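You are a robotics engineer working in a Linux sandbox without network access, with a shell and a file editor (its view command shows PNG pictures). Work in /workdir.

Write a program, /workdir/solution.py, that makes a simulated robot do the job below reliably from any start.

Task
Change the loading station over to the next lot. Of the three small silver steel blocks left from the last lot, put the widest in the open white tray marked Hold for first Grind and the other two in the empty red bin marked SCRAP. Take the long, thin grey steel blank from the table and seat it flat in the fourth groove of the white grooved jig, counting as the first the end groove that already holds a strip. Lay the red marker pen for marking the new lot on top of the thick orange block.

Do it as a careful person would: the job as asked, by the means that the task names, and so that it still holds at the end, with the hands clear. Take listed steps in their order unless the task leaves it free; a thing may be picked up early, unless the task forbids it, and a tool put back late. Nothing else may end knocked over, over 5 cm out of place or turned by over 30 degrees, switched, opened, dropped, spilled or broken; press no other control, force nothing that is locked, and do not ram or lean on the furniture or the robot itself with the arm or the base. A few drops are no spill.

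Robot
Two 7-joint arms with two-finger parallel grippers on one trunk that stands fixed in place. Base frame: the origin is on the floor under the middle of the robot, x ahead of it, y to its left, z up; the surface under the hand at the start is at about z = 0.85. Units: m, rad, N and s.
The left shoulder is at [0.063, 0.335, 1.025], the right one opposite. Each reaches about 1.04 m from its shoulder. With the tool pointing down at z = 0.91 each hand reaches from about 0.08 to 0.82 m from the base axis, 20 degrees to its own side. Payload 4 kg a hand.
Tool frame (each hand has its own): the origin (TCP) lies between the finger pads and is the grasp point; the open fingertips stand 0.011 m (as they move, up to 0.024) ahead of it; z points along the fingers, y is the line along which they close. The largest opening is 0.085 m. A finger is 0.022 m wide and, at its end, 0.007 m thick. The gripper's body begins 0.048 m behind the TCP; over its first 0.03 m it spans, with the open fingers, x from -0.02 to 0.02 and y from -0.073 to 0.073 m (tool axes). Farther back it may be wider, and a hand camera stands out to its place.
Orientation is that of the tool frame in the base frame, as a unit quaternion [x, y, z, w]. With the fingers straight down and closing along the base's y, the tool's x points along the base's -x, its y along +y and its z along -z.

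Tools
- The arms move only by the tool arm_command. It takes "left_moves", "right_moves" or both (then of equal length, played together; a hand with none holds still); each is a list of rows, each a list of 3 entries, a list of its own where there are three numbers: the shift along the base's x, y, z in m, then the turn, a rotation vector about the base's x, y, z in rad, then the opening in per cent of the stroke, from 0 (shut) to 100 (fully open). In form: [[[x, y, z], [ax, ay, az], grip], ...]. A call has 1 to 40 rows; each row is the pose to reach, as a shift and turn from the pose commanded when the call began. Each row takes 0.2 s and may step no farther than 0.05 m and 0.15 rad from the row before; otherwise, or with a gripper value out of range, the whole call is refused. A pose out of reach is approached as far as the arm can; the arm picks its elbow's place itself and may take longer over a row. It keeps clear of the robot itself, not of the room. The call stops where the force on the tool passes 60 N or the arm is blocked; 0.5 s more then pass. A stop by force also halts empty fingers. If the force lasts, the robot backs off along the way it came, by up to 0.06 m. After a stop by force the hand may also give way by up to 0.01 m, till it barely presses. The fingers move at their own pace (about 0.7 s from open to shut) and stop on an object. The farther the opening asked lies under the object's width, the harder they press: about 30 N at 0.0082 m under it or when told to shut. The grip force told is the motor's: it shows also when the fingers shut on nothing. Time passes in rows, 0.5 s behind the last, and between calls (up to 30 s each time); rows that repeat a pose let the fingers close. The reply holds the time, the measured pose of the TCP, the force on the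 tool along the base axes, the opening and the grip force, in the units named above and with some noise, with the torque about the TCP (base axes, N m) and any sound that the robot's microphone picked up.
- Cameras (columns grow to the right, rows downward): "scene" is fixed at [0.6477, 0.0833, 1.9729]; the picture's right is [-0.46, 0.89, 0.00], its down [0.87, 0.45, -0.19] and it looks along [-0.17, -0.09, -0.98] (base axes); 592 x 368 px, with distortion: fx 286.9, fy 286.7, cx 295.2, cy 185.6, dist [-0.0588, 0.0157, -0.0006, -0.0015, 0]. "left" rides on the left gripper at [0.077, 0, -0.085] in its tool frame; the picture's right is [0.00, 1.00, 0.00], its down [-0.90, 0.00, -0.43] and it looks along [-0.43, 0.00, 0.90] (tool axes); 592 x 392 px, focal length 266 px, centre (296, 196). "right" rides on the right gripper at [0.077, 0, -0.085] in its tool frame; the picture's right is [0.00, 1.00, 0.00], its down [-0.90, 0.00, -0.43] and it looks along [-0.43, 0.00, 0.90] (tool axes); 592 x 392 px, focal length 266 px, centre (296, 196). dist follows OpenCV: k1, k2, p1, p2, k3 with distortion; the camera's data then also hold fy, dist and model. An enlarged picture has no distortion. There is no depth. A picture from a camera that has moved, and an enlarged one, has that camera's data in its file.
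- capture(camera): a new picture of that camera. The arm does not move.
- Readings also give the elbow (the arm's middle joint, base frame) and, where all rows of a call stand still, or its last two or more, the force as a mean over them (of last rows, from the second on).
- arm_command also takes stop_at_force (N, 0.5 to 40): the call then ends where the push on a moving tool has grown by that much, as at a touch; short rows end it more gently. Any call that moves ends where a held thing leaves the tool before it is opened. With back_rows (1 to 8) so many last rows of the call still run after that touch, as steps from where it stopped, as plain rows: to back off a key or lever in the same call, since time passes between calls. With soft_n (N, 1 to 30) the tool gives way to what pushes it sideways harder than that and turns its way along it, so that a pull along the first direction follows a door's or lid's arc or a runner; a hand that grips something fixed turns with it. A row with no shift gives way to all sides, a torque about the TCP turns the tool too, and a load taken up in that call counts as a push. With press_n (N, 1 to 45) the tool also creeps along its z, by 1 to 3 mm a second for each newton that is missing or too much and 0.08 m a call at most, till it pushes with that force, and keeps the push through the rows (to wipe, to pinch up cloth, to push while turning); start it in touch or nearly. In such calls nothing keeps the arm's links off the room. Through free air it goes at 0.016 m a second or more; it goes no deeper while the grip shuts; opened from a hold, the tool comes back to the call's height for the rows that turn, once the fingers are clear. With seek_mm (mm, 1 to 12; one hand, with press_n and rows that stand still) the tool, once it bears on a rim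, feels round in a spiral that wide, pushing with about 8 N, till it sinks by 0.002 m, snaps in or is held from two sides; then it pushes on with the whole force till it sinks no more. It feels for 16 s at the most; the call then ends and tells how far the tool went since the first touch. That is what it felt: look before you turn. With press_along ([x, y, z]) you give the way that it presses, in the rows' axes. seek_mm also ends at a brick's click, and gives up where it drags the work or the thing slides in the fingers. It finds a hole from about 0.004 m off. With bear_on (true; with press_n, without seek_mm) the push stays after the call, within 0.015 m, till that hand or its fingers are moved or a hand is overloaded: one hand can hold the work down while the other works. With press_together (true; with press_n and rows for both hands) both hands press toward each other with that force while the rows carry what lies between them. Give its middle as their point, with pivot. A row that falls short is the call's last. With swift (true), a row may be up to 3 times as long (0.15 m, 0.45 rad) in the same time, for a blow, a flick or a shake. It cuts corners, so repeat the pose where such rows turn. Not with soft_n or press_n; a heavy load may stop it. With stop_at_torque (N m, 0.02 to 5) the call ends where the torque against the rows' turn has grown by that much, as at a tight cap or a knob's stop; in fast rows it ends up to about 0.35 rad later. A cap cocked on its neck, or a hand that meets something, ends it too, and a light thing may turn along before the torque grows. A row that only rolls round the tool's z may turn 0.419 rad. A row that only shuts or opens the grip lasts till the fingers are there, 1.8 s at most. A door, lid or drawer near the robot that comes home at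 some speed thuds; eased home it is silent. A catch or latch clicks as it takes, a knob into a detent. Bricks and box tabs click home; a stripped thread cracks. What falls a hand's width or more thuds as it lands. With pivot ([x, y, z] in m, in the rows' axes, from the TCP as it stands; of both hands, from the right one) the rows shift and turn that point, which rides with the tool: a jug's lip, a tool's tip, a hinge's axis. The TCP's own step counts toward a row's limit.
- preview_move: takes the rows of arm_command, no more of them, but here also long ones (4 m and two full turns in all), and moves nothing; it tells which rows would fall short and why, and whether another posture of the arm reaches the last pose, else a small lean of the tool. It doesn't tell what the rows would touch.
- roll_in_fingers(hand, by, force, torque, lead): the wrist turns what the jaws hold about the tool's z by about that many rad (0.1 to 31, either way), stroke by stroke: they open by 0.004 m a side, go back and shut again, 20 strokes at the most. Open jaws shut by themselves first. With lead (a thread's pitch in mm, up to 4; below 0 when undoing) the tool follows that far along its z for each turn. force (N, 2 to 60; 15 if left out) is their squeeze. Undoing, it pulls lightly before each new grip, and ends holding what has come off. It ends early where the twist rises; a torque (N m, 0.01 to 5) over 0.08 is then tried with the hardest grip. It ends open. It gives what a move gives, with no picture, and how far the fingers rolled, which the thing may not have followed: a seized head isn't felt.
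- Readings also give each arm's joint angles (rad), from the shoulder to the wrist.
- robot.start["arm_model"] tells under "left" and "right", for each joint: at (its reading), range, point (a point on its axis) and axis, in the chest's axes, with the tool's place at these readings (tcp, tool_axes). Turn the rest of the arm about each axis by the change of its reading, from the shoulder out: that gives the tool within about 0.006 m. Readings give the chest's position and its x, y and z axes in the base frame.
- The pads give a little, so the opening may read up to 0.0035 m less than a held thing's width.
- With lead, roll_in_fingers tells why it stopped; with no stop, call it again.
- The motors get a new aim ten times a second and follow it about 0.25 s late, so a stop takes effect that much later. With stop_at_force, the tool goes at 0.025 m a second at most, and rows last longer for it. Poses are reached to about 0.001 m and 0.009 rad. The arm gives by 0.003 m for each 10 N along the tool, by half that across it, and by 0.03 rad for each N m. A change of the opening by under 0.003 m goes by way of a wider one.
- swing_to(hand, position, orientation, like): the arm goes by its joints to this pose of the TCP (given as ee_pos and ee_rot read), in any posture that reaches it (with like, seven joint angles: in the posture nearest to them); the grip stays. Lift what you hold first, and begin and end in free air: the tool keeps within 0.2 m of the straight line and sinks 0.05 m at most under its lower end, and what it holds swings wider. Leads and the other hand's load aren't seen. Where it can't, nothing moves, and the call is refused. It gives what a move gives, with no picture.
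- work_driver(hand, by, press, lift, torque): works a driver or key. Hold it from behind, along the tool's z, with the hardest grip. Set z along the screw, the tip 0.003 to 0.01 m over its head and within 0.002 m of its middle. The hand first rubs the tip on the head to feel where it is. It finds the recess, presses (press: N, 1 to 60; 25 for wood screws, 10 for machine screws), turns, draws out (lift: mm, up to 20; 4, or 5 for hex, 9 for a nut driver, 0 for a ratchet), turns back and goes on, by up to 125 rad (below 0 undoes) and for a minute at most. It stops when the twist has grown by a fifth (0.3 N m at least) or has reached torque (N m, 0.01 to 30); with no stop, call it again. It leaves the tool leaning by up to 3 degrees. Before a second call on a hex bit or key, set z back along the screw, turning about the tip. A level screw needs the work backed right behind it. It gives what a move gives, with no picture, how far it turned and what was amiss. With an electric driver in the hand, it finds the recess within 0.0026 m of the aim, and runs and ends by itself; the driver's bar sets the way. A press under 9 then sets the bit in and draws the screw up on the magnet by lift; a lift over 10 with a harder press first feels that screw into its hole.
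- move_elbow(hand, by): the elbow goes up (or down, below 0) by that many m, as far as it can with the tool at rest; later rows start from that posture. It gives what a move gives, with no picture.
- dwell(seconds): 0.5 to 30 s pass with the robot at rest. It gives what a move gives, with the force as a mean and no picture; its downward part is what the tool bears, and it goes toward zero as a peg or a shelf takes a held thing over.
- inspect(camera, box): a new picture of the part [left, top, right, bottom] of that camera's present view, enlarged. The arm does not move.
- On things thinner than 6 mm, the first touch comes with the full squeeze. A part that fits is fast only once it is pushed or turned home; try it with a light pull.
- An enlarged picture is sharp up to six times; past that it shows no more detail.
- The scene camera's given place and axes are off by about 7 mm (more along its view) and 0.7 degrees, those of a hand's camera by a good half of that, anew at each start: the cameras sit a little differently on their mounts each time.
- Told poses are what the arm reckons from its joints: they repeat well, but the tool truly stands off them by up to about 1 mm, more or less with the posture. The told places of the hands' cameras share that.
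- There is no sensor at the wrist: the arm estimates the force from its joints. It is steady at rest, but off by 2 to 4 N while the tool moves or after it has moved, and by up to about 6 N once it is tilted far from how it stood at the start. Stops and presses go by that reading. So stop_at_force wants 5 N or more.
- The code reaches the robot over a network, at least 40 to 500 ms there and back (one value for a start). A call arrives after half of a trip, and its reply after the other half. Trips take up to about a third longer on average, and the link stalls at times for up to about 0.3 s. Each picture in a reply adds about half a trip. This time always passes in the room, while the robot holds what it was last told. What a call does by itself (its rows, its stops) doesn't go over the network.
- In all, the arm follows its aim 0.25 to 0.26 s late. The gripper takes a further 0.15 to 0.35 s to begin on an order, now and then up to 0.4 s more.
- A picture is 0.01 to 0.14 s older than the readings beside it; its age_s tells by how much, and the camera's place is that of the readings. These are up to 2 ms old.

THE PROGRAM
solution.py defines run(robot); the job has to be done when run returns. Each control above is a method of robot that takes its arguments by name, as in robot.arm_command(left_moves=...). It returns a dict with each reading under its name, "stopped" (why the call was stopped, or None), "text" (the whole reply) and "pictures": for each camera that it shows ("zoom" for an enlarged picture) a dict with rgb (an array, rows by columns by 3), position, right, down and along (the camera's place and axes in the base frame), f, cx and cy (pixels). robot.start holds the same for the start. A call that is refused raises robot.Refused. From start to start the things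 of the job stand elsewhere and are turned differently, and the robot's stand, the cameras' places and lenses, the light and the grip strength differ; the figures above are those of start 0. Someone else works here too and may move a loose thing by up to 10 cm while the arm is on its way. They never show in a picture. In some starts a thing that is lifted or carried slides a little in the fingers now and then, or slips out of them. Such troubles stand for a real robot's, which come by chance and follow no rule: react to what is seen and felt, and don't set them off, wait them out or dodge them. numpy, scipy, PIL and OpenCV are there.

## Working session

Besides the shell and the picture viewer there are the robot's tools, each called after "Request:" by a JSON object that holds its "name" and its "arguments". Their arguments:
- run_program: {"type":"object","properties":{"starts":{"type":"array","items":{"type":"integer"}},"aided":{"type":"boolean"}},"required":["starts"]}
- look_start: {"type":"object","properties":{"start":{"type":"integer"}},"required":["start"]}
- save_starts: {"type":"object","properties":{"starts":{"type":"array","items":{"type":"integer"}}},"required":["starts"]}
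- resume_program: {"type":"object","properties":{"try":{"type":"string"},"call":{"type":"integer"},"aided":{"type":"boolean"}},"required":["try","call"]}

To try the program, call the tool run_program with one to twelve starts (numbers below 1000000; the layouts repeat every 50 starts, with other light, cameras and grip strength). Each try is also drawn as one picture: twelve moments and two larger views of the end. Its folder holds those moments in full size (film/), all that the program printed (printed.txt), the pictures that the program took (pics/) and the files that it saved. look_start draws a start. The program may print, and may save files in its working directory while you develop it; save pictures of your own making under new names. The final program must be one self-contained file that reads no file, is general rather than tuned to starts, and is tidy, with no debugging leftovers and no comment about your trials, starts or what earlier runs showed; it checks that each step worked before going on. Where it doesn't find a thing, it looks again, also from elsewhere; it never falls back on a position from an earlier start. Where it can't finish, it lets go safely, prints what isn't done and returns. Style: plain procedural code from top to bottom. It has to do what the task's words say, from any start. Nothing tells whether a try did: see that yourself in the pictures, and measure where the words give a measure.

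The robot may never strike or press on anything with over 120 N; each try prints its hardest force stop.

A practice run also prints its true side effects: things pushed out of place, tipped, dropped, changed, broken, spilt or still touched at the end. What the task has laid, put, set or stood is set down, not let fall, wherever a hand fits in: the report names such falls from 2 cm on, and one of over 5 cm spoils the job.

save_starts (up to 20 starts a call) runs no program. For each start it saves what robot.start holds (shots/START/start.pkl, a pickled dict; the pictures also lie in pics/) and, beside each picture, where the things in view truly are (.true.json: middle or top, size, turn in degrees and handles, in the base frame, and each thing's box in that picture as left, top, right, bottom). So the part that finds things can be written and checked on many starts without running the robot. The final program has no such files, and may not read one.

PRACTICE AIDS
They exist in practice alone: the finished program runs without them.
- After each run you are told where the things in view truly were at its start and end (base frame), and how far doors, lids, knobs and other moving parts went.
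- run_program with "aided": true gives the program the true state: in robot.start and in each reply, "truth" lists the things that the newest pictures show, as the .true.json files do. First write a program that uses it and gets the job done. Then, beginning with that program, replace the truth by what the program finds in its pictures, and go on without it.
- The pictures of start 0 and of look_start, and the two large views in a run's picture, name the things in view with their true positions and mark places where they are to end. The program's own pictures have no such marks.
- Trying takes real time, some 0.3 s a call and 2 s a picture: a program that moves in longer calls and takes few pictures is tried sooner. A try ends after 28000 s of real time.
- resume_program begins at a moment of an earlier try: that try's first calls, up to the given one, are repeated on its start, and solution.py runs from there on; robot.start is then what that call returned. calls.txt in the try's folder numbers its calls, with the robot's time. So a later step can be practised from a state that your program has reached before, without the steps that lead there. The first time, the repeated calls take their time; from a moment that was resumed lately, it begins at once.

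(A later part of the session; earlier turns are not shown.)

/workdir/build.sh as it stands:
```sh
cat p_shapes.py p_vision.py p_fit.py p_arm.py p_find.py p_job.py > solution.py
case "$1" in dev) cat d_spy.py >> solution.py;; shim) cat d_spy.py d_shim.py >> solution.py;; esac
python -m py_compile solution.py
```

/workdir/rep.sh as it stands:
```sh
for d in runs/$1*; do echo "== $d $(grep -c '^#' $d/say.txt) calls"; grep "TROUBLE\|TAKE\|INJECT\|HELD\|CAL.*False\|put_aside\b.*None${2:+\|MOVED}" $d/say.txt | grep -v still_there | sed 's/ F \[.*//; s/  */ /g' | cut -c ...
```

Request:
{"name": "run_program", "arguments": {"starts": [24,25,26,27], "aided": true}}

```text
start 24: the program ran to its end; ended at 850 s after 408 calls; force stops 0; side effects: none; picture: runs/039_start24/film.png
truly, at the start (base frame, m): gauge block middle [0.298, -0.124, 0.854], turned 159.0 degrees; scrap bin middle [0.61, -0.211, 0.907], turned 0.0 degrees; gauge block middle [0.242, -0.248, 0.854], turned -120.0 degrees; gauge block middle [0.553, 0.207, 0.854], turned -172.0 degrees; parts tray middle [0.687, 0.249, 0.876], turned 94.0 degrees; steel blank middle [0.223, -0.059, 0.851], turned -100.0 degrees; fourth jig groove top [0.436, -0.136, 0.9], turned -90.0 degrees; marker pen middle [0.329, 0.164, 0.859], turned 134.0 degrees; stop block middle [0.459, 0.041, 0.875], turned -90.0 degrees; ground strip middle [0.436, -0.03, 0.902], turned 0.0 degrees; loading jig middle [0.436, -0.156, 0.878], turned -90.0 degrees; plastic guide middle [0.37, -0.443, 0.86], turned -91.0 degrees; plastic spacer middle [0.357, -0.461, 0.86], turned -91.0 degrees
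truly, at the end (base frame, m): gauge block middle [0.409, -0.173, 0.903], turned -176.0 degrees; scrap bin middle [0.61, -0.211, 0.907], turned 0.0 degrees; gauge block middle [0.603, -0.192, 0.858], turned 0.0 degrees; gauge block middle [0.684, 0.249, 0.858], turned 5.0 degrees; parts tray middle [0.687, 0.249, 0.876], turned 94.0 degrees; steel blank middle [0.223, -0.059, 0.851], turned -100.0 degrees; fourth jig groove top [0.436, -0.136, 0.9], turned -90.0 degrees; marker pen middle [0.329, 0.164, 0.859], turned 134.0 degrees; stop block middle [0.459, 0.041, 0.875], turned -90.0 degrees; microfibre cloth middle [0.391, 0.619, 0.853], its own corners [[0.217, 0.78, 0.853], [0.232, 0.456, 0.854], [0.555, 0.465, 0.853], [0.54, 0.788, 0.855]], 100% lying open; ground strip middle [0.436, -0.03, 0.902], turned 0.0 degrees; loading jig middle [0.436, -0.156, 0.878], turned -90.0 degrees
truly, parts that move: line two start button slides from 0 (shut) to 4 (open) mm: -0 at the start, -0 to -0 on the way, -0 at the end; line two direction switch turns from -45 (shut) to 45 (open) degrees: 0 at the start, 0 to 0 on the way, 0 at the end
Not done: put the third block in the bin (it found no way there; nothing moved).
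Not done: seat the blank in the fourth groove (it found no way there; nothing moved).
Not done: lay the marker on the orange block (it found no way there; nothing moved).

start 25: the program ran to its end; ended at 1807 s after 643 calls; force stops 0; side effects: none; picture: runs/039_start25/film.png
truly, at the start (base frame, m): gauge block middle [0.382, -0.178, 0.854], turned 11.0 degrees; scrap bin middle [0.748, -0.253, 0.908], turned 166.0 degrees; gauge block middle [0.397, -0.358, 0.854], turned -87.0 degrees; gauge block middle [0.587, 0.163, 0.854], turned 20.0 degrees; parts tray middle [0.765, 0.189, 0.876], turned 4.0 degrees; steel blank middle [0.326, -0.001, 0.851], turned -76.0 degrees; fourth jig groove top [0.536, -0.186, 0.9], turned -90.0 degrees; marker pen middle [0.425, 0.123, 0.859], turned 112.0 degrees; stop block middle [0.559, -0.009, 0.875], turned -90.0 degrees; loading jig middle [0.536, -0.205, 0.878], turned -90.0 degrees; ground strip middle [0.536, -0.079, 0.902], turned 0.0 degrees; plastic guide middle [0.47, -0.493, 0.86], turned -91.0 degrees; plastic spacer middle [0.458, -0.511, 0.86], turned -91.0 degrees; plastic spacer middle [0.468, -0.519, 0.862], turned -94.0 degrees; plastic spacer middle [0.46, -0.519, 0.86], turned -91.0 degrees; plastic spacer middle [0.465, -0.527, 0.86], turned -91.0 degrees
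truly, at the end (base frame, m): gauge block middle [0.75, -0.295, 0.859], turned -18.0 degrees; scrap bin middle [0.748, -0.253, 0.908], turned 166.0 degrees; gauge block middle [0.742, -0.251, 0.859], turned -14.0 degrees; gauge block middle [0.725, 0.186, 0.858], turned 4.0 degrees; parts tray middle [0.765, 0.189, 0.876], turned 4.0 degrees; steel blank middle [0.536, -0.186, 0.902], turned 0.0 degrees; fourth jig groove top [0.536, -0.186, 0.9], turned -90.0 degrees; marker pen middle [0.563, 0.002, 0.909], turned -180.0 degrees; stop block middle [0.559, -0.009, 0.875], turned -90.0 degrees; acrylic frame middle [0.468, -0.662, 0.854], turned -92.0 degrees; plastic guide middle [0.47, -0.595, 0.86], turned -92.0 degrees; plastic spacer middle [0.456, -0.534, 0.862], turned -94.0 degrees; plastic spacer middle [0.466, -0.542, 0.86], turned -91.0 degrees; plastic spacer middle [0.457, -0.534, 0.86], turned -91.0 degrees; microfibre cloth middle [0.491, 0.569, 0.853], its own corners [[0.317, 0.73, 0.853], [0.332, 0.406, 0.854], [0.655, 0.415, 0.853], [0.64, 0.738, 0.855]], 100% lying open; plastic spacer middle [0.465, -0.527, 0.86], turned -91.0 degrees
truly, parts that move: line two start button slides from 0 (shut) to 4 (open) mm: -0 at the start, -0 to -0 on the way, -0 at the end; line two direction switch turns from -45 (shut) to 45 (open) degrees: 0 at the start, 0 to 0 on the way, 0 at the end
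Not done: put the third block in the bin (found no block).

start 26: the program ran to its end; ended at 1635 s after 533 calls; force stops 0; side effects: none; picture: runs/039_start26/film.png
truly, at the start (base frame, m): gauge block middle [0.312, -0.212, 0.854], turned 121.0 degrees; scrap bin middle [0.66, -0.261, 0.907], turned 0.0 degrees; gauge block middle [0.269, -0.275, 0.854], turned -179.0 degrees; gauge block middle [0.605, 0.173, 0.854], turned -20.0 degrees; parts tray middle [0.774, 0.232, 0.876], turned -90.0 degrees; steel blank middle [0.306, -0.087, 0.851], turned -105.0 degrees; fourth jig groove top [0.486, -0.186, 0.9], turned -90.0 degrees; marker pen middle [0.432, 0.149, 0.859], turned 35.0 degrees; stop block middle [0.509, -0.009, 0.875], turned -90.0 degrees; ground strip middle [0.486, -0.08, 0.902], turned 0.0 degrees; loading jig middle [0.486, -0.206, 0.878], turned -90.0 degrees
truly, at the end (base frame, m): gauge block middle [0.673, -0.262, 0.858], turned 89.0 degrees; scrap bin middle [0.66, -0.261, 0.907], turned 0.0 degrees; gauge block middle [0.664, -0.302, 0.858], turned 0.0 degrees; gauge block middle [0.778, 0.231, 0.858], turned 89.0 degrees; parts tray middle [0.774, 0.232, 0.876], turned -90.0 degrees; steel blank middle [0.488, -0.187, 0.902], turned 1.0 degrees; fourth jig groove top [0.486, -0.186, 0.9], turned -90.0 degrees; marker pen middle [0.47, 0.052, 0.859], turned -22.0 degrees; stop block middle [0.506, 0.005, 0.875], turned -98.0 degrees; acrylic frame middle [0.418, -0.662, 0.854], turned -92.0 degrees; plastic guide middle [0.42, -0.595, 0.86], turned -92.0 degrees; plastic spacer middle [0.416, -0.542, 0.86], turned -91.0 degrees; microfibre cloth middle [0.441, 0.569, 0.853], its own corners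 [[0.267, 0.73, 0.853], [0.282, 0.406, 0.854], [0.605, 0.415, 0.853], [0.59, 0.738, 0.855]], 100% lying open; plastic spacer middle [0.406, -0.534, 0.862], turned -95.0 degrees; plastic spacer middle [0.407, -0.534, 0.86], turned -91.0 degrees; plastic spacer middle [0.415, -0.527, 0.86], turned -91.0 degrees
truly, parts that move: line two start button slides from 0 (shut) to 4 (open) mm: -0 at the start, -0 to -0 on the way, -0 at the end; line one start button slides from 0 (shut) to 4 (open) mm: -0 at the start, -0 to -0 on the way, -0 at the end
Not done: lay the marker on the orange block (found no marker).

start 27: the program ran to its end; ended at 677 s after 282 calls; force stops 0; side effects: none; picture: runs/039_start27/film.png
truly, at the start (base frame, m): gauge block middle [0.361, -0.264, 0.854], turned 24.0 degrees; scrap bin middle [0.71, -0.311, 0.907], turned 0.0 degrees; gauge block middle [0.375, -0.347, 0.854], turned 137.0 degrees; gauge block middle [0.645, 0.144, 0.854], turned 173.0 degrees; parts tray middle [0.824, 0.182, 0.876], turned -90.0 degrees; steel blank middle [0.497, 0.154, 0.851], turned -45.0 degrees; fourth jig groove top [0.536, -0.236, 0.9], turned -90.0 degrees; marker pen middle [0.341, 0.086, 0.859], turned 116.0 degrees; stop block middle [0.592, 0.026, 0.875], turned -91.0 degrees; ground strip middle [0.536, -0.13, 0.902], turned 0.0 degrees; loading jig middle [0.536, -0.256, 0.878], turned -90.0 degrees
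truly, at the end (base frame, m): gauge block middle [0.71, -0.314, 0.858], turned -1.0 degrees; scrap bin middle [0.71, -0.311, 0.907], turned 0.0 degrees; gauge block middle [0.711, -0.354, 0.858], turned 0.0 degrees; gauge block middle [0.822, 0.184, 0.858], turned -178.0 degrees; parts tray middle [0.824, 0.182, 0.876], turned -90.0 degrees; steel blank middle [0.538, -0.236, 0.902], turned -180.0 degrees; fourth jig groove top [0.536, -0.236, 0.9], turned -90.0 degrees; marker pen middle [0.592, 0.036, 0.908], turned 179.0 degrees; stop block middle [0.592, 0.026, 0.875], turned -91.0 degrees; plastic guide middle [0.47, -0.645, 0.86], turned -92.0 degrees; plastic spacer middle [0.456, -0.584, 0.862], turned -95.0 degrees; plastic spacer middle [0.457, -0.584, 0.86], turned -91.0 degrees; plastic spacer middle [0.466, -0.592, 0.86], turned -91.0 degrees; plastic spacer middle [0.465, -0.577, 0.86], turned -91.0 degrees; plastic spacer middle [0.46, -0.569, 0.86], turned -91.0 degrees; plastic spacer middle [0.468, -0.569, 0.862], turned -95.0 degrees
truly, parts that move: line two start button slides from 0 (shut) to 4 (open) mm: -0 at the start, -0 to -0 on the way, -0 at the end
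```

```bash
cd /workdir; ./build.sh dev; ./rep.sh 039
```

```text
== runs/039_start24 354 calls
 TAKE block 20 table [0.554 0.207 0.133] true [ 0.553 0.207 -3.002 0.85 0.859 0. ]
#38 83.9 l INJECT DROP block 20 row 5/29 [0.5811, 0.2146, 0.9789]
 TROUBLE RuntimeError('it slipped out of the fingers')
 TAKE block 20 table [0.575 0.222 0.79 ] true [ 0.574 0.221 -2.356 0.85 0.859 0. ]
 TAKE block 20 table [0.555 0.239 0.781] true [ 0.555 0.239 -2.356 0.85 0.859 0. ]
 TAKE block 10 table [ 0.241 -0.249 1.047] true [ 0.242 -0.248 -2.094 0.85 0.859 0. ]
#100 238.9 r INJECT DROP block 10 row 8/21 [0.3966, -0.2245, 1.0077]
 TROUBLE RuntimeError('it slipped out of the fingers')
 TAKE block 10 jig [ 0.359 -0.224 2.109] true [ 0.361 -0.223 -1.03 0.906 0.915 0. ]
 TAKE block 5 table [ 0.297 -0.125 2.785] true [ 0.298 -0.124 2.775 0.85 0.859 0. ]
#135 311.7 r INJECT DROP block 5 row 5/13 [0.4348, -0.1332, 1.0083]
 TROUBLE RuntimeError('it slipped out of the fingers')
 TAKE block 10 jig [ 0.403 -0.172 0.048] true [ 0.603 -0.192 0. 0.854 0.863 0. ]
 TROUBLE RuntimeError('the fingers did not close on it')
 TAKE block 10 jig [ 0.403 -0.171 0.062] true [ 0.603 -0.192 0. 0.854 0.863 0. ]
 TROUBLE RuntimeError('the fingers did not close on it')
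 TAKE block 10 jig [ 0.403 -0.171 0.048] true [ 0.603 -0.192 0. 0.854 0.863 0. ]
 TROUBLE RuntimeError('the fingers did not close on it')
 TROUBLE Refused('it found no way there; nothing moved')
 TROUBLE Refused('it found no way there; nothing moved')
 TROUBLE Refused('it found no way there; nothing moved')
 TROUBLE Refused('it found no way there; nothing moved')
 TROUBLE Refused('it found no way there; nothing moved')
 TROUBLE Refused('it found no way there; nothing moved')
 STEP ['block 10', 'block 5'] TROUBLE it found no way there; nothing moved
 TROUBLE Refused('it found no way there; nothing moved')
 TROUBLE Refused('it found no way there; nothing moved')
 TROUBLE Refused('it found no way there; nothing moved')
 TROUBLE Refused('it found no way there; nothing moved')
 TROUBLE Refused('it found no way there; nothing moved')
 TROUBLE Refused('it found no way there; nothing moved')
 TROUBLE Refused('it found no way there; nothing moved')
 TROUBLE Refused('it found no way there; nothing moved')
 TROUBLE Refused('it found no way there; nothing moved')
 TROUBLE Refused('it found no way there; nothing moved')
 STEP ['blank', 'leaning blank'] TROUBLE it found no way there; nothing moved
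 TROUBLE Refused('it found no way there; nothing moved')
 TROUBLE Refused('it found no way there; nothing moved')
 TROUBLE Refused('it found no way there; nothing moved')
 TROUBLE Refused('it found no way there; nothing moved')
 TROUBLE Refused('it found no way there; nothing moved')
 TROUBLE Refused('it found no way there; nothing moved')
 TROUBLE Refused('it found no way there; nothing moved')
 TROUBLE Refused('it found no way there; nothing moved')
 TROUBLE Refused('it found no way there; nothing moved')
 TROUBLE Refused('it found no way there; nothing moved')
 STEP ['marker'] TROUBLE it found no way there; nothing moved
 TROUBLE Refused('it found no way there; nothing moved')
== runs/039_start25 642 calls
 TAKE block 20 table [0.587 0.164 0.357] true [0.587 0.163 0.349 0.85 0.859 0. ]
 TAKE block 20 table [0.578 0.142 0.357] true [0.578 0.141 0.349 0.85 0.859 0. ]
#51 121.2 l INJECT DROP block 20 row 3/15 [0.6142, 0.1529, 0.9682]
 TROUBLE RuntimeError('it slipped out of the fingers')
 TAKE block 20 table [0.596 0.148 0.538] true [0.597 0.147 0.541 0.85 0.859 0. ]
 TAKE block 10 table [ 0.396 -0.358 1.633] true [ 0.397 -0.358 -1.518 0.85 0.859 0. ]
#94 222.7 r INJECT DROP block 10 row 6/27 [0.4693, -0.3358, 0.9886]
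 TROUBLE RuntimeError('it slipped out of the fingers')
 TAKE block 10 jig [ 0.45 -0.349 2.232] true [ 0.447 -0.344 -0.908 0.906 0.915 0. ]
 TAKE block 5 table [ 0.381 -0.178 0.195] true [ 0.382 -0.178 0.192 0.85 0.859 0. ]
#130 298.7 r INJECT DROP block 5 row 12/13 [0.7425, -0.2923, 1.0207]
 TROUBLE RuntimeError('it slipped out of the fingers')
 TAKE block 5 jig [ 0.564 -0.144 0. ] true [ 0.75 -0.295 -0.314 0.854 0.863 0. ]
 TROUBLE RuntimeError('the fingers did not close on it')
 TAKE block 5 table [ 0.3 -0.123 1.599] true [ 0.75 -0.295 -0.314 0.854 0.863 0. ]
 TROUBLE RuntimeError('the fingers did not close on it')
 TAKE block 5 jig [ 0.438 -0.265 1.576] true [ 0.75 -0.295 -0.314 0.854 0.863 0. ]
 TROUBLE RuntimeError('the fingers did not close on it')
 TAKE block 5 jig [ 0.63 -0.288 1.523] true [ 0.75 -0.295 -0.314 0.854 0.863 0. ]
 TROUBLE RuntimeError('the fingers did not close on it')
 TAKE block 5 jig [ 0.556 -0.144 0. ] true [ 0.75 -0.295 -0.314 0.854 0.863 0. ]
 TROUBLE RuntimeError('the fingers did not close on it')
 STEP ['block 10', 'block 5'] TROUBLE found no block
 TAKE blank table [ 3.240e-01 -1.000e-03 1.824e+00] true [ 3.260e-01 -1.000e-03 -1.326e+00 8.500e-01 8.520e-01 0.000e+00]
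#495 1351.0 r INJECT DROP blank row 6/14 [0.464, -0.0753, 0.9575]
 TROUBLE RuntimeError('it slipped out of the fingers')
 TAKE blank table [ 0.372 -0.067 1.801] true [ 3.730e-01 -6.700e-02 -1.344e+00 8.500e-01 8.520e-01 1.800e+02]
 RESULT put_aside None
 TROUBLE RuntimeError('the hand cannot get at its place')
 TAKE blank table [0.347 0.073 1.582] true [ 3.730e-01 -6.700e-02 -1.344e+00 8.500e-01 8.520e-01 1.800e+02]
#546 1541.4 r INJECT DROP blank row 3/16 [0.4031, 0.025, 0.9578]
 TROUBLE RuntimeError('it slipped out of the fingers')
 TAKE blank table [0.378 0.058 1.687] true [ 0.379 0.058 -1.466 0.85 0.852 0. ]
 HELD [23.3 -0.37 -0.92] plan [23. 0. 0.] true [21.42 -0.62 -1.23]
 TAKE marker table [0.423 0.123 1.958] true [0.425 0.123 1.955 0.85 0.868 0. ]
#595 1696.9 r INJECT DROP marker row 4/12 [0.4878, 0.0792, 0.9486]
 TROUBLE RuntimeError('it slipped out of the fingers')
 TAKE marker table [0.456 0.1 2.194] true [0.458 0.101 2.182 0.85 0.868 0. ]
#613 1740.1 r INJECT DROP marker row 3/10 [0.4929, 0.0823, 0.9492]
 TROUBLE RuntimeError('it slipped out of the fingers')
 TAKE marker table [0.482 0.082 2.364] true [ 0.487 0.08 2.374 0.848 0.871 18. ]
== runs/039_start26 533 calls
 TAKE block 20 table [0.606 0.172 2.813] true [ 0.605 0.173 -0.349 0.85 0.859 0. ]
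#36 96.8 l INJECT DROP block 20 row 6/8 [0.7726, 0.2312, 0.9569]
 TROUBLE RuntimeError('it slipped out of the fingers')
 TAKE block 20 tray [0.72 0.249 2.271] true [ 0.72 0.25 -0.925 0.854 0.863 180. ]
 TAKE block 20 tray [0.745 0.247 2.228] true [ 0.745 0.248 -0.925 0.854 0.863 180. ]
 TAKE block 10 table [ 0.269 -0.275 0.014] true [ 0.269 -0.275 -3.124 0.85 0.859 0. ]
#107 292.1 r INJECT DROP block 10 row 20/28 [0.5478, -0.2953, 0.9968]
 TROUBLE RuntimeError('it slipped out of the fingers')
 TAKE block 10 jig [ 0.521 -0.299 1.047] true [ 0.523 -0.296 1.047 0.906 0.915 0. ]
 TAKE block 5 table [ 0.312 -0.212 2.109] true [ 0.312 -0.212 2.112 0.85 0.859 0. ]
#143 381.1 r INJECT DROP block 5 row 4/20 [0.3844, -0.2221, 0.9785]
 TROUBLE RuntimeError('it slipped out of the fingers')
 TAKE block 5 jig [ 0.511 -0.227 -0.014] true [ 0.358 -0.22 1.815 0.85 0.859 0. ]
 TROUBLE RuntimeError('the fingers did not close on it')
 TAKE block 5 table [ 0.358 -0.219 1.814] true [ 0.358 -0.22 1.815 0.85 0.859 0. ]
 TAKE blank table [ 0.306 -0.087 1.309] true [ 0.306 -0.087 -1.833 0.85 0.852 0. ]
#240 657.8 r INJECT DROP blank row 7/14 [0.3988, -0.1517, 0.959]
 TROUBLE RuntimeError('it slipped out of the fingers')
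 TAKE blank jig [ 0.391 -0.255 -0.02 ] true [ 3.200e-01 -1.060e-01 -1.553e+00 8.500e-01 8.520e-01 1.800e+02]
 TROUBLE RuntimeError('the fingers did not close on it')
 TAKE blank jig [ 0.39 -0.255 -0.015] true [ 3.200e-01 -1.060e-01 -1.553e+00 8.500e-01 8.520e-01 1.800e+02]
 TROUBLE RuntimeError('the fingers did not close on it')
 TAKE blank table [ 0.319 -0.105 1.585] true [ 3.200e-01 -1.060e-01 -1.553e+00 8.500e-01 8.520e-01 1.800e+02]
#294 867.6 r INJECT DROP blank row 5/16 [0.39, -0.1282, 0.958]
 TROUBLE RuntimeError('it slipped out of the fingers')
 TAKE blank table [ 0.328 -0.135 1.644] true [ 3.280e-01 -1.350e-01 -1.501e+00 8.500e-01 8.520e-01 1.800e+02]
 HELD [ 2.98 -1.39 -0.69] plan [3. 0. 0.] true [ 2.42 -0.51 -0.3 ]
 TAKE marker table [0.432 0.15 0.606] true [0.432 0.149 0.611 0.85 0.868 0. ]
#342 1012.8 l INJECT DROP marker row 5/8 [0.4823, 0.0238, 0.9532]
 TROUBLE RuntimeError('it slipped out of the fingers')
 TAKE marker table [0.467 0.07 0.281] true [0.466 0.069 0.279 0.85 0.868 0. ]
#360 1060.1 l INJECT DROP marker row 3/6 [0.4949, 0.0175, 0.9527]
 TROUBLE RuntimeError('it slipped out of the fingers')
 TAKE marker table [0.467 0.041 0.01 ] true [4.68e-01 4.00e-02 1.70e-02 8.47e-01 8.70e-01 1.80e+01]
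 TAKE marker table [0.472 0.052 5.897] true [ 0.47 0.052 -0.384 0.847 0.87 18. ]
 TROUBLE RuntimeError('neither hand can get at it')
 TAKE marker table [0.469 0.053 5.898] true [ 0.47 0.052 -0.384 0.847 0.87 18. ]
 TROUBLE RuntimeError('neither hand can get at it')
 TAKE marker table [0.472 0.052 5.897] true [ 0.47 0.052 -0.384 0.847 0.87 18. ]
 TROUBLE RuntimeError('neither hand can get at it')
 STEP ['marker'] TROUBLE found no marker
== runs/039_start27 281 calls
 TAKE block 20 table [0.646 0.144 3.008] true [0.645 0.144 3.019 0.85 0.859 0. ]
#40 96.6 l INJECT DROP block 20 row 3/8 [0.7337, 0.1643, 0.9486]
 TROUBLE RuntimeError('it slipped out of the fingers')
 TAKE block 20 table [0.676 0.155 2.994] true [0.674 0.155 3.002 0.85 0.859 0. ]
 TAKE block 10 table [ 0.374 -0.348 2.394] true [ 0.375 -0.347 2.391 0.85 0.859 0. ]
#86 205.6 r INJECT DROP block 10 row 11/22 [0.543, -0.3512, 0.9823]
 TROUBLE RuntimeError('it slipped out of the fingers')
 TAKE block 10 jig [ 0.521 -0.352 1.242] true [ 0.523 -0.351 1.239 0.906 0.915 0. ]
 TAKE block 5 table [ 0.361 -0.265 0.419] true [ 0.361 -0.264 0.419 0.85 0.859 0. ]
#122 286.5 r INJECT DROP block 5 row 4/12 [0.4908, -0.2847, 0.9776]
 TROUBLE RuntimeError('it slipped out of the fingers')
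 TAKE block 5 jig [ 0.439 -0.276 0.328] true [ 0.439 -0.276 0.314 0.906 0.915 0. ]
 TAKE blank table [0.497 0.153 2.359] true [ 0.497 0.154 -0.785 0.85 0.852 0. ]
#161 394.2 r INJECT DROP blank row 16/23 [0.5105, -0.1681, 0.968]
 TROUBLE RuntimeError('it slipped out of the fingers')
 TAKE blank jig [ 0.513 -0.12 0.867] true [ 0.512 -0.119 -2.269 0.906 0.908 0. ]
#180 451.3 r INJECT DROP blank row 5/8 [0.5036, -0.2382, 0.9619]
 TROUBLE RuntimeError('it slipped out of the fingers')
 TAKE blank jig [ 0.511 -0.202 0.337] true [ 0.511 -0.201 -2.81 0.906 0.908 0. ]
 HELD [4.44 0.76 0.92] plan [3. 0. 0.] true [ 2.43 -0.95 1.23]
 TAKE marker table [0.341 0.086 2.02 ] true [0.341 0.086 2.025 0.85 0.868 0. ]
#223 548.2 l INJECT DROP marker row 7/12 [0.5294, 0.0488, 0.9513]
 TROUBLE RuntimeError('it slipped out of the fingers')
 TAKE marker table [0.431 0.06 3.588] true [ 0.429 0.062 -2.688 0.844 0.872 54. ]
#255 628.9 l INJECT DROP marker row 2/6 [0.5051, 0.0479, 0.9488]
 TROUBLE RuntimeError('it slipped out of the fingers')
 TAKE marker table [0.432 0.059 3.583] true [ 0.43 0.06 -2.688 0.844 0.872 54. ]
```

```bash
cd /workdir; tail -40 runs/039_start24/say.txt | cut -c1-260
```

```text
   TROUBLE Refused('it found no way there; nothing moved')
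#330 826.6 r move/travel/straighten 2r g100 [0.188, 0.0231, 1.1247] F [0.3, 0.9, -1.2] gap 0.0851 0.0 j [-1.4, -0.2, -2.4, 1.4, -0.1, 1.6, 0.2] 
#331 827.7 r move/travel/straighten 2r g100 [0.1884, 0.0239, 1.1237] F [0.3, -0.3, -0.7] gap 0.0851 0.0 j [-1.4, -0.2, -2.4, 1.4, -0.1, 1.6, 0.2] 
   TROUBLE Refused('it found no way there; nothing moved')
#332 828.7 r move/travel/straighten 2r g100 [0.1883, 0.0239, 1.1239] F [0.7, -0.3, -0.7] gap 0.0851 0.1 j [-1.4, -0.2, -2.4, 1.4, -0.1, 1.6, 0.2] 
   STEP ['blank', 'leaning blank'] TROUBLE it found no way there; nothing moved
#333 829.7 r move/travel/straighten 2r g100 [0.1881, 0.0231, 1.1248] F [-0.9, 0.4, -1.3] gap 0.0851 0.1 j [-1.4, -0.2, -2.4, 1.4, -0.1, 1.6, 0.2] 
   TROUBLE Refused('it found no way there; nothing moved')
#334 830.5 r move/travel/straighten 1r g100 [0.1885, 0.0243, 1.1236] F [-1.1, 1.3, -1.3] gap 0.0851 0.2 j [-1.4, -0.2, -2.4, 1.4, -0.1, 1.6, 0.2] 
#335 831.7 r move/travel/straighten 2r g100 [0.1885, 0.0235, 1.1238] F [-0.2, 0.7, -0.7] gap 0.0851 0.0 j [-1.4, -0.2, -2.4, 1.4, -0.1, 1.6, 0.2] 
   TROUBLE Refused('it found no way there; nothing moved')
#336 832.7 r move/travel/straighten 2r g100 [0.1885, 0.0234, 1.1239] F [-0.4, 0.4, -1.5] gap 0.0851 0.0 j [-1.4, -0.2, -2.4, 1.4, -0.1, 1.6, 0.2] 
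#337 833.8 r move/travel/straighten 2r g100 [0.1884, 0.0237, 1.1238] F [0.5, 0.3, -1.0] gap 0.0851 0.0 j [-1.4, -0.2, -2.4, 1.4, -0.1, 1.6, 0.2] 
   TROUBLE Refused('it found no way there; nothing moved')
#338 834.8 r move/travel/straighten 2r g100 [0.1886, 0.0234, 1.1252] F [0.2, -0.4, 0.6] gap 0.0851 0.1 j [-1.4, -0.2, -2.4, 1.4, -0.1, 1.6, 0.2] 
#339 835.7 r move/travel/straighten 1r g100 [0.1882, 0.0241, 1.1232] F [-0.3, 0.1, 0.9] gap 0.0851 0.0 j [-1.4, -0.2, -2.4, 1.4, -0.1, 1.6, 0.2] 
   TROUBLE Refused('it found no way there; nothing moved')
#340 836.5 r move/travel/straighten 1r g100 [0.1878, 0.0241, 1.1243] F [-0.5, 1.0, -0.2] gap 0.0851 0.1 j [-1.4, -0.2, -2.4, 1.4, -0.1, 1.6, 0.2] 
#341 837.4 r move/travel/straighten 1r g100 [0.1876, 0.0241, 1.1243] F [-1.3, 1.2, -0.2] gap 0.0851 0.0 j [-1.4, -0.2, -2.4, 1.4, -0.1, 1.6, 0.2] 
   TROUBLE Refused('it found no way there; nothing moved')
#342 838.4 r move/travel/straighten 2r g100 [0.1888, 0.0239, 1.1239] F [-0.3, -0.1, -1.5] gap 0.0851 0.1 j [-1.4, -0.2, -2.4, 1.4, -0.1, 1.6, 0.2] 
#343 839.5 r move/travel/straighten 2r g100 [0.1883, 0.0228, 1.1239] F [0.1, -0.1, -1.7] gap 0.0851 0.1 j [-1.4, -0.2, -2.4, 1.4, -0.1, 1.6, 0.2] 
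   TROUBLE Refused('it found no way there; nothing moved')
#344 840.3 r move/travel/straighten 1r g100 [0.1887, 0.0237, 1.1238] F [-0.1, 0.2, -1.0] gap 0.0851 0.0 j [-1.4, -0.2, -2.4, 1.4, -0.1, 1.6, 0.2] 
#345 841.4 r move/travel/straighten 2r g100 [0.1885, 0.0243, 1.1241] F [0.7, 0.0, -0.9] gap 0.0851 0.0 j [-1.4, -0.2, -2.4, 1.4, -0.1, 1.6, 0.2] 
   TROUBLE Refused('it found no way there; nothing moved')
#346 842.4 r move/travel/straighten 2r g100 [0.1879, 0.0234, 1.1236] F [-0.5, 1.7, -0.5] gap 0.0851 0.0 j [-1.4, -0.2, -2.4, 1.4, -0.1, 1.6, 0.2] 
#347 843.3 r move/travel/straighten 1r g100 [0.1886, 0.0238, 1.1244] F [-0.9, 0.6, -0.1] gap 0.0851 0.1 j [-1.4, -0.2, -2.4, 1.4, -0.1, 1.6, 0.2] 
   TROUBLE Refused('it found no way there; nothing moved')
#348 844.1 r move/travel/straighten 1r g100 [0.1884, 0.0234, 1.1235] F [-0.4, 0.2, -0.6] gap 0.0851 0.1 j [-1.4, -0.2, -2.4, 1.4, -0.1, 1.6, 0.2] 
#349 845.2 r move/travel/straighten 2r g100 [0.1886, 0.0235, 1.124] F [-0.9, 0.6, -1.2] gap 0.0851 0.1 j [-1.4, -0.2, -2.4, 1.4, -0.1, 1.6, 0.2] 
   TROUBLE Refused('it found no way there; nothing moved')
#350 846.0 r move/travel/straighten 1r g100 [0.1888, 0.0245, 1.1242] F [-1.0, 1.0, -0.7] gap 0.0851 0.1 j [-1.4, -0.2, -2.4, 1.4, -0.1, 1.6, 0.2] 
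#351 846.9 r move/travel/straighten 1r g100 [0.1882, 0.023, 1.1243] F [-0.4, 1.3, -0.1] gap 0.0851 0.1 j [-1.4, -0.2, -2.4, 1.4, -0.1, 1.6, 0.2] 
   TROUBLE Refused('it found no way there; nothing moved')
#352 847.7 r move/travel/straighten 1r g100 [0.1886, 0.0239, 1.1232] F [0.1, 0.9, -1.5] gap 0.0851 0.1 j [-1.4, -0.2, -2.4, 1.4, -0.1, 1.6, 0.2] 
   STEP ['marker'] TROUBLE it found no way there; nothing moved
#353 848.7 r move/travel/straighten 2r g100 [0.1889, 0.024, 1.1245] F [-0.6, 0.9, -0.4] gap 0.0851 0.0 j [-1.4, -0.2, -2.4, 1.4, -0.1, 1.6, 0.2] 
   TROUBLE Refused('it found no way there; nothing moved')
#354 849.5 r move/travel/straighten 1r g100 [0.1881, 0.0229, 1.1245] F [0.1, 0.6, 0.1] gap 0.0851 0.0 j [-1.4, -0.2, -2.4, 1.4, -0.1, 1.6, 0.2] 
```

```bash
cd /workdir; grep -n "SWING" runs/039_start24/say.txt | cut -c1-200; n=$(grep -n "found no way" runs/039_start24/say.txt | head -1 | cut -d: -f1); sed -n "$((n-60)),$((n+3))p" runs/039_start24/say.txt | sed 's/ F \[[^]]*\]//' | cut -c1-200
```

```text
#265 PIC 93 left look_closely:['block 10', 'block 5']
   seen ['block 10', 'block 5'] on table 1.2s: 0.24 block 5 [0.834, 0.261, 1.604] err -453.9,-403.8mm 87.9deg | 0.22 block 5 [0.8, 0.36, 0.252] err -427.6,-504.8mm 10.5deg | 0.22 block 5 [0.874, 0.288
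#266 694.8 l move/travel/park 17r g100 [0.38, 0.6495, 1.0847] gap 0.0851 0.0 j [-0.6, 0.3, 0.3, 1.3, -0.1, 1.5, 2.4] 
#267 700.6 r move/travel/go_over 22r g100 [0.5849, 0.1147, 0.9814] gap 0.0851 0.1 j [0.7, 0.9, 0.1, 0.7, -0.1, 1.4, -0.7] 
#268 PIC 94 right look_closely:['block 10', 'block 5']
   seen ['block 10', 'block 5'] on table 1.0s: 0.40 block 5 [0.558, 0.118, 0.157] err -168.7,-280.1mm 5.0deg | 0.35 block 5 [0.601, 0.135, 1.647] err -212.9,-293.7mm -89.6deg | 0.31 block 5 [0.569, 0.
#269 705.3 r move/travel/go_over 14r g100 [0.5606, 0.0992, 0.971] gap 0.0851 0.0 j [0.9, 0.6, 0.4, 1.4, -0.4, 0.8, -1.9] 
#270 PIC 95 right look_closely:['block 10', 'block 5']
   seen ['block 10', 'block 5'] on table 1.1s: 0.25 block 5 [0.592, 0.131, 1.49] err -203.6,-290.5mm 81.4deg | 0.25 block 5 [0.585, 0.15, 1.818] err -198.6,-309.8mm -79.8deg | 0.24 block 20 [0.595, 0.
#271 710.0 r move/travel/go_over 14r g100 [0.4343, -0.1172, 1.061] gap 0.0851 0.1 j [0.6, 0.3, 0.2, 1.5, -0.0, 1.4, -0.5] 
#272 PIC 96 right steel_on_jig:['block 10', 'block 5']
#273 715.9 r move/travel/go_over 26r g100 [0.4364, -0.1762, 1.0601] gap 0.0851 0.0 j [0.1, 0.2, -0.3, 1.5, 0.1, 1.4, 2.7] 
#274 PIC 97 right steel_on_jig:['block 10', 'block 5']
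#275 717.5 r move/travel/go_over 4r g100 [0.3647, -0.0961, 1.0594] gap 0.0851 0.1 j [0.3, 0.2, -0.4, 1.6, 0.1, 1.4, 2.4] 
#276 PIC 98 right steel_on_jig:['block 10', 'block 5']
#277 731.5 r move/travel/go_over 26r g100 [0.4032, -0.1712, 1.0541] gap 0.0851 0.0 j [0.5, 0.2, 0.0, 1.6, -0.0, 1.3, -0.4] 
#278 PIC 99 right find:['block 10', 'block 5']
   seen ['marker'] on table 1.1s: 0.30 marker [0.468, -0.368, 5.772] err -479.1,269.5mm 16.7deg | 0.30 marker [0.259, -0.275, 3.651] err -266.8,355.4mm 75.2deg | 0.00 marker [0.278, 0.054, 3.142] err 
   seen ['block 10', 'block 5'] on table 1.8s: 0.35 block 5 [0.21, -0.253, 1.542] err 203.9,65.5mm 84.4deg | 0.34 block 5 [0.206, -0.272, 1.595] err 209.4,84.7mm 87.4deg | 0.31 block 5 [0.206, -0.161,
   seen ['block 10', 'block 5'] on orange block 2.4s: 
   seen ['block 10', 'block 5'] on tray 0.0s: 
   seen ['block 10', 'block 5'] on bin 2.5s: 
#279 743.0 r move/travel/go_over 14r g100 [0.2099, -0.253, 0.9825] gap 0.0851 0.1 j [0.6, -0.3, 0.1, 2.3, 0.0, 1.1, 1.0] 
#280 PIC 100 right look_closely:['block 10', 'block 5']
   seen ['block 10', 'block 5'] on table 1.1s: 
#281 745.3 r move/travel/go_over 2r g100 [0.2063, -0.2724, 0.9832] gap 0.0851 0.2 j [0.6, -0.3, 0.1, 2.3, 0.0, 1.1, 1.1] 
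#282 PIC 101 right look_closely:['block 10', 'block 5']
   seen ['block 10', 'block 5'] on table 1.1s: 0.33 block 5 [0.198, -0.364, 1.785] err 223.3,175.9mm -81.7deg | 0.30 block 5 [0.199, -0.322, 1.614] err 219.5,134.0mm 88.4deg | 0.30 block 5 [0.199, -0.
#283 748.4 r move/travel/go_over 4r g100 [0.198, -0.3638, 0.9824] gap 0.0851 0.1 j [0.4, -0.4, 0.4, 2.4, 0.2, 1.2, 1.7] 
#284 PIC 102 right look_closely:['block 10', 'block 5']
   seen ['block 10', 'block 5'] on table 1.1s: 0.32 block 5 [0.198, -0.367, 1.704] err 224.4,178.7mm -86.4deg | 0.32 block 5 [0.197, -0.329, 1.395] err 222.6,140.7mm 75.9deg | 0.26 block 5 [0.196, -0.
#285 755.4 r move/travel/go_over 26r g100 [0.1986, -0.3667, 0.9832] gap 0.0851 0.0 j [-0.6, -0.4, -0.2, 2.3, -0.1, 1.2, -1.0] 
#286 PIC 103 right look_closely:['block 10', 'block 5']
   seen ['block 10', 'block 5'] on table 1.1s: 
#287 758.4 r move/travel/go_over 6r g100 [0.2056, -0.1614, 0.984] gap 0.0851 0.0 j [-0.6, -0.3, -1.1, 2.2, -0.3, 1.2, -1.9] 
#288 PIC 104 right look_closely:['block 10', 'block 5']
   seen ['block 10', 'block 5'] on table 1.0s: 0.31 block 5 [0.202, -0.126, 1.704] err 202.9,-61.5mm -86.4deg | 0.30 block 10 [0.222, -0.073, 1.376] err -380.7,118.8mm 78.8deg | 0.25 block 10 [0.206, 
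#289 760.6 r move/travel/go_over 2r g100 [0.2031, -0.1257, 0.9827] gap 0.0851 0.1 j [-0.7, -0.3, -1.3, 2.1, -0.3, 1.1, -1.9] 
#290 PIC 105 right look_closely:['block 10', 'block 5']
   seen ['block 10', 'block 5'] on table 1.1s: 0.27 block 10 [0.23, -0.029, 1.395] err -373.3,162.8mm 79.9deg | 0.27 block 5 [0.203, -0.122, 1.38] err 202.1,-65.0mm 75.1deg | 0.21 block 10 [0.205, -0.
#291 764.9 r move/travel/go_over 12r g100 [0.3155, -0.2363, 1.0543] gap 0.0851 0.0 j [-0.5, -0.1, -0.7, 1.9, -0.1, 1.3, -0.3] 
#292 PIC 106 right find:['block 10', 'block 5']
   seen ['marker'] on table 1.3s: 0.30 marker [0.334, -0.329, 1.459] err -358.6,338.9mm -50.4deg | 0.29 marker [0.373, -0.367, 5.349] err -412.9,337.5mm -7.5deg | 0.25 marker [0.376, -0.337, 2.189] er
   seen ['block 10', 'block 5'] on table 2.2s: 0.29 block 5 [0.203, -0.433, 1.542] err 224.1,245.0mm 84.4deg | 0.25 block 5 [0.204, -0.162, 1.542] err 203.6,-25.5mm 84.4deg | 0.25 block 10 [0.24, 0.0,
   seen ['block 10', 'block 5'] on orange block 2.5s: 
   seen ['block 10', 'block 5'] on tray 0.0s: 
   seen ['block 10', 'block 5'] on bin 2.5s: 
#293 776.8 r move/travel/go_over 14r g100 [0.2014, -0.4332, 0.9828] gap 0.0851 0.2 j [-0.5, -0.3, 0.1, 2.3, 0.0, 1.1, 2.1] 
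#294 PIC 107 right look_closely:['block 10', 'block 5']
   seen ['block 10', 'block 5'] on table 1.0s: 0.30 block 5 [0.2, -0.453, 1.599] err 227.8,264.7mm 87.6deg | 0.29 block 5 [0.198, -0.523, 1.357] err 234.5,334.4mm 73.7deg | 0.29 block 5 [0.2, -0.476, 
#295 783.7 r move/travel/go_over 26r g100 [0.2002, -0.453, 0.983] gap 0.0851 0.0 j [-1.1, -0.2, -0.3, 2.3, -0.1, 1.1, -0.7] 
#296 PIC 108 right look_closely:['block 10', 'block 5']
   seen ['block 10', 'block 5'] on table 1.3s: 0.17 block 5 [0.197, -0.495, 1.542] err 234.1,306.5mm 84.4deg
#297 789.2 r move/travel/go_over 13r g100 [0.24, 0.0002, 0.9835] gap 0.0851 0.0 j [-1.2, -0.6, -1.7, 1.8, -0.6, 1.4, -2.1] 
#298 PIC 109 right look_closely:['block 10', 'block 5']
   seen ['block 10', 'block 5'] on table 1.1s: 0.51 block 5 [0.219, 0.111, 0.143] err 169.9,-296.7mm 4.2deg | 0.27 block 20 [0.21, -0.037, 1.395] err -496.9,-244.0mm 74.9deg | 0.21 block 10 [0.234, 0.
#299 794.2 r move/travel/go_over 16r g100 [0.2192, 0.1108, 0.9822] gap 0.0851 0.0 j [-1.4, -0.6, -2.2, 1.5, -0.4, 1.3, -0.6] 
#300 PIC 110 right look_closely:['block 10', 'block 5']
   seen ['block 10', 'block 5'] on table 1.0s: 0.45 block 10 [0.234, 0.006, 1.39] err -369.0,198.3mm 79.6deg | 0.25 block 5 [0.204, -0.003, 1.371] err 192.8,-184.2mm 74.5deg | 0.22 block 5 [0.203, 0.0
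#301 798.7 r move/travel/straighten 10r g100 [0.1888, 0.024, 1.1237] gap 0.0851 0.1 j [-1.4, -0.2, -2.4, 1.4, -0.1, 1.6, 0.2] 
   TROUBLE Refused('it found no way there; nothing moved')
#302 799.7 r move/travel/straighten 2r g100 [0.1886, 0.0239, 1.1237] gap 0.0851 0.1 j [-1.4, -0.2, -2.4, 1.4, -0.1, 1.6, 0.2] 
#303 800.6 r move/travel/straighten 1r g100 [0.1883, 0.0229, 1.1251] gap 0.0851 0.0 j [-1.4, -0.2, -2.4, 1.4, -0.1, 1.6, 0.2] 
   TROUBLE Refused('it found no way there; nothing moved')
```

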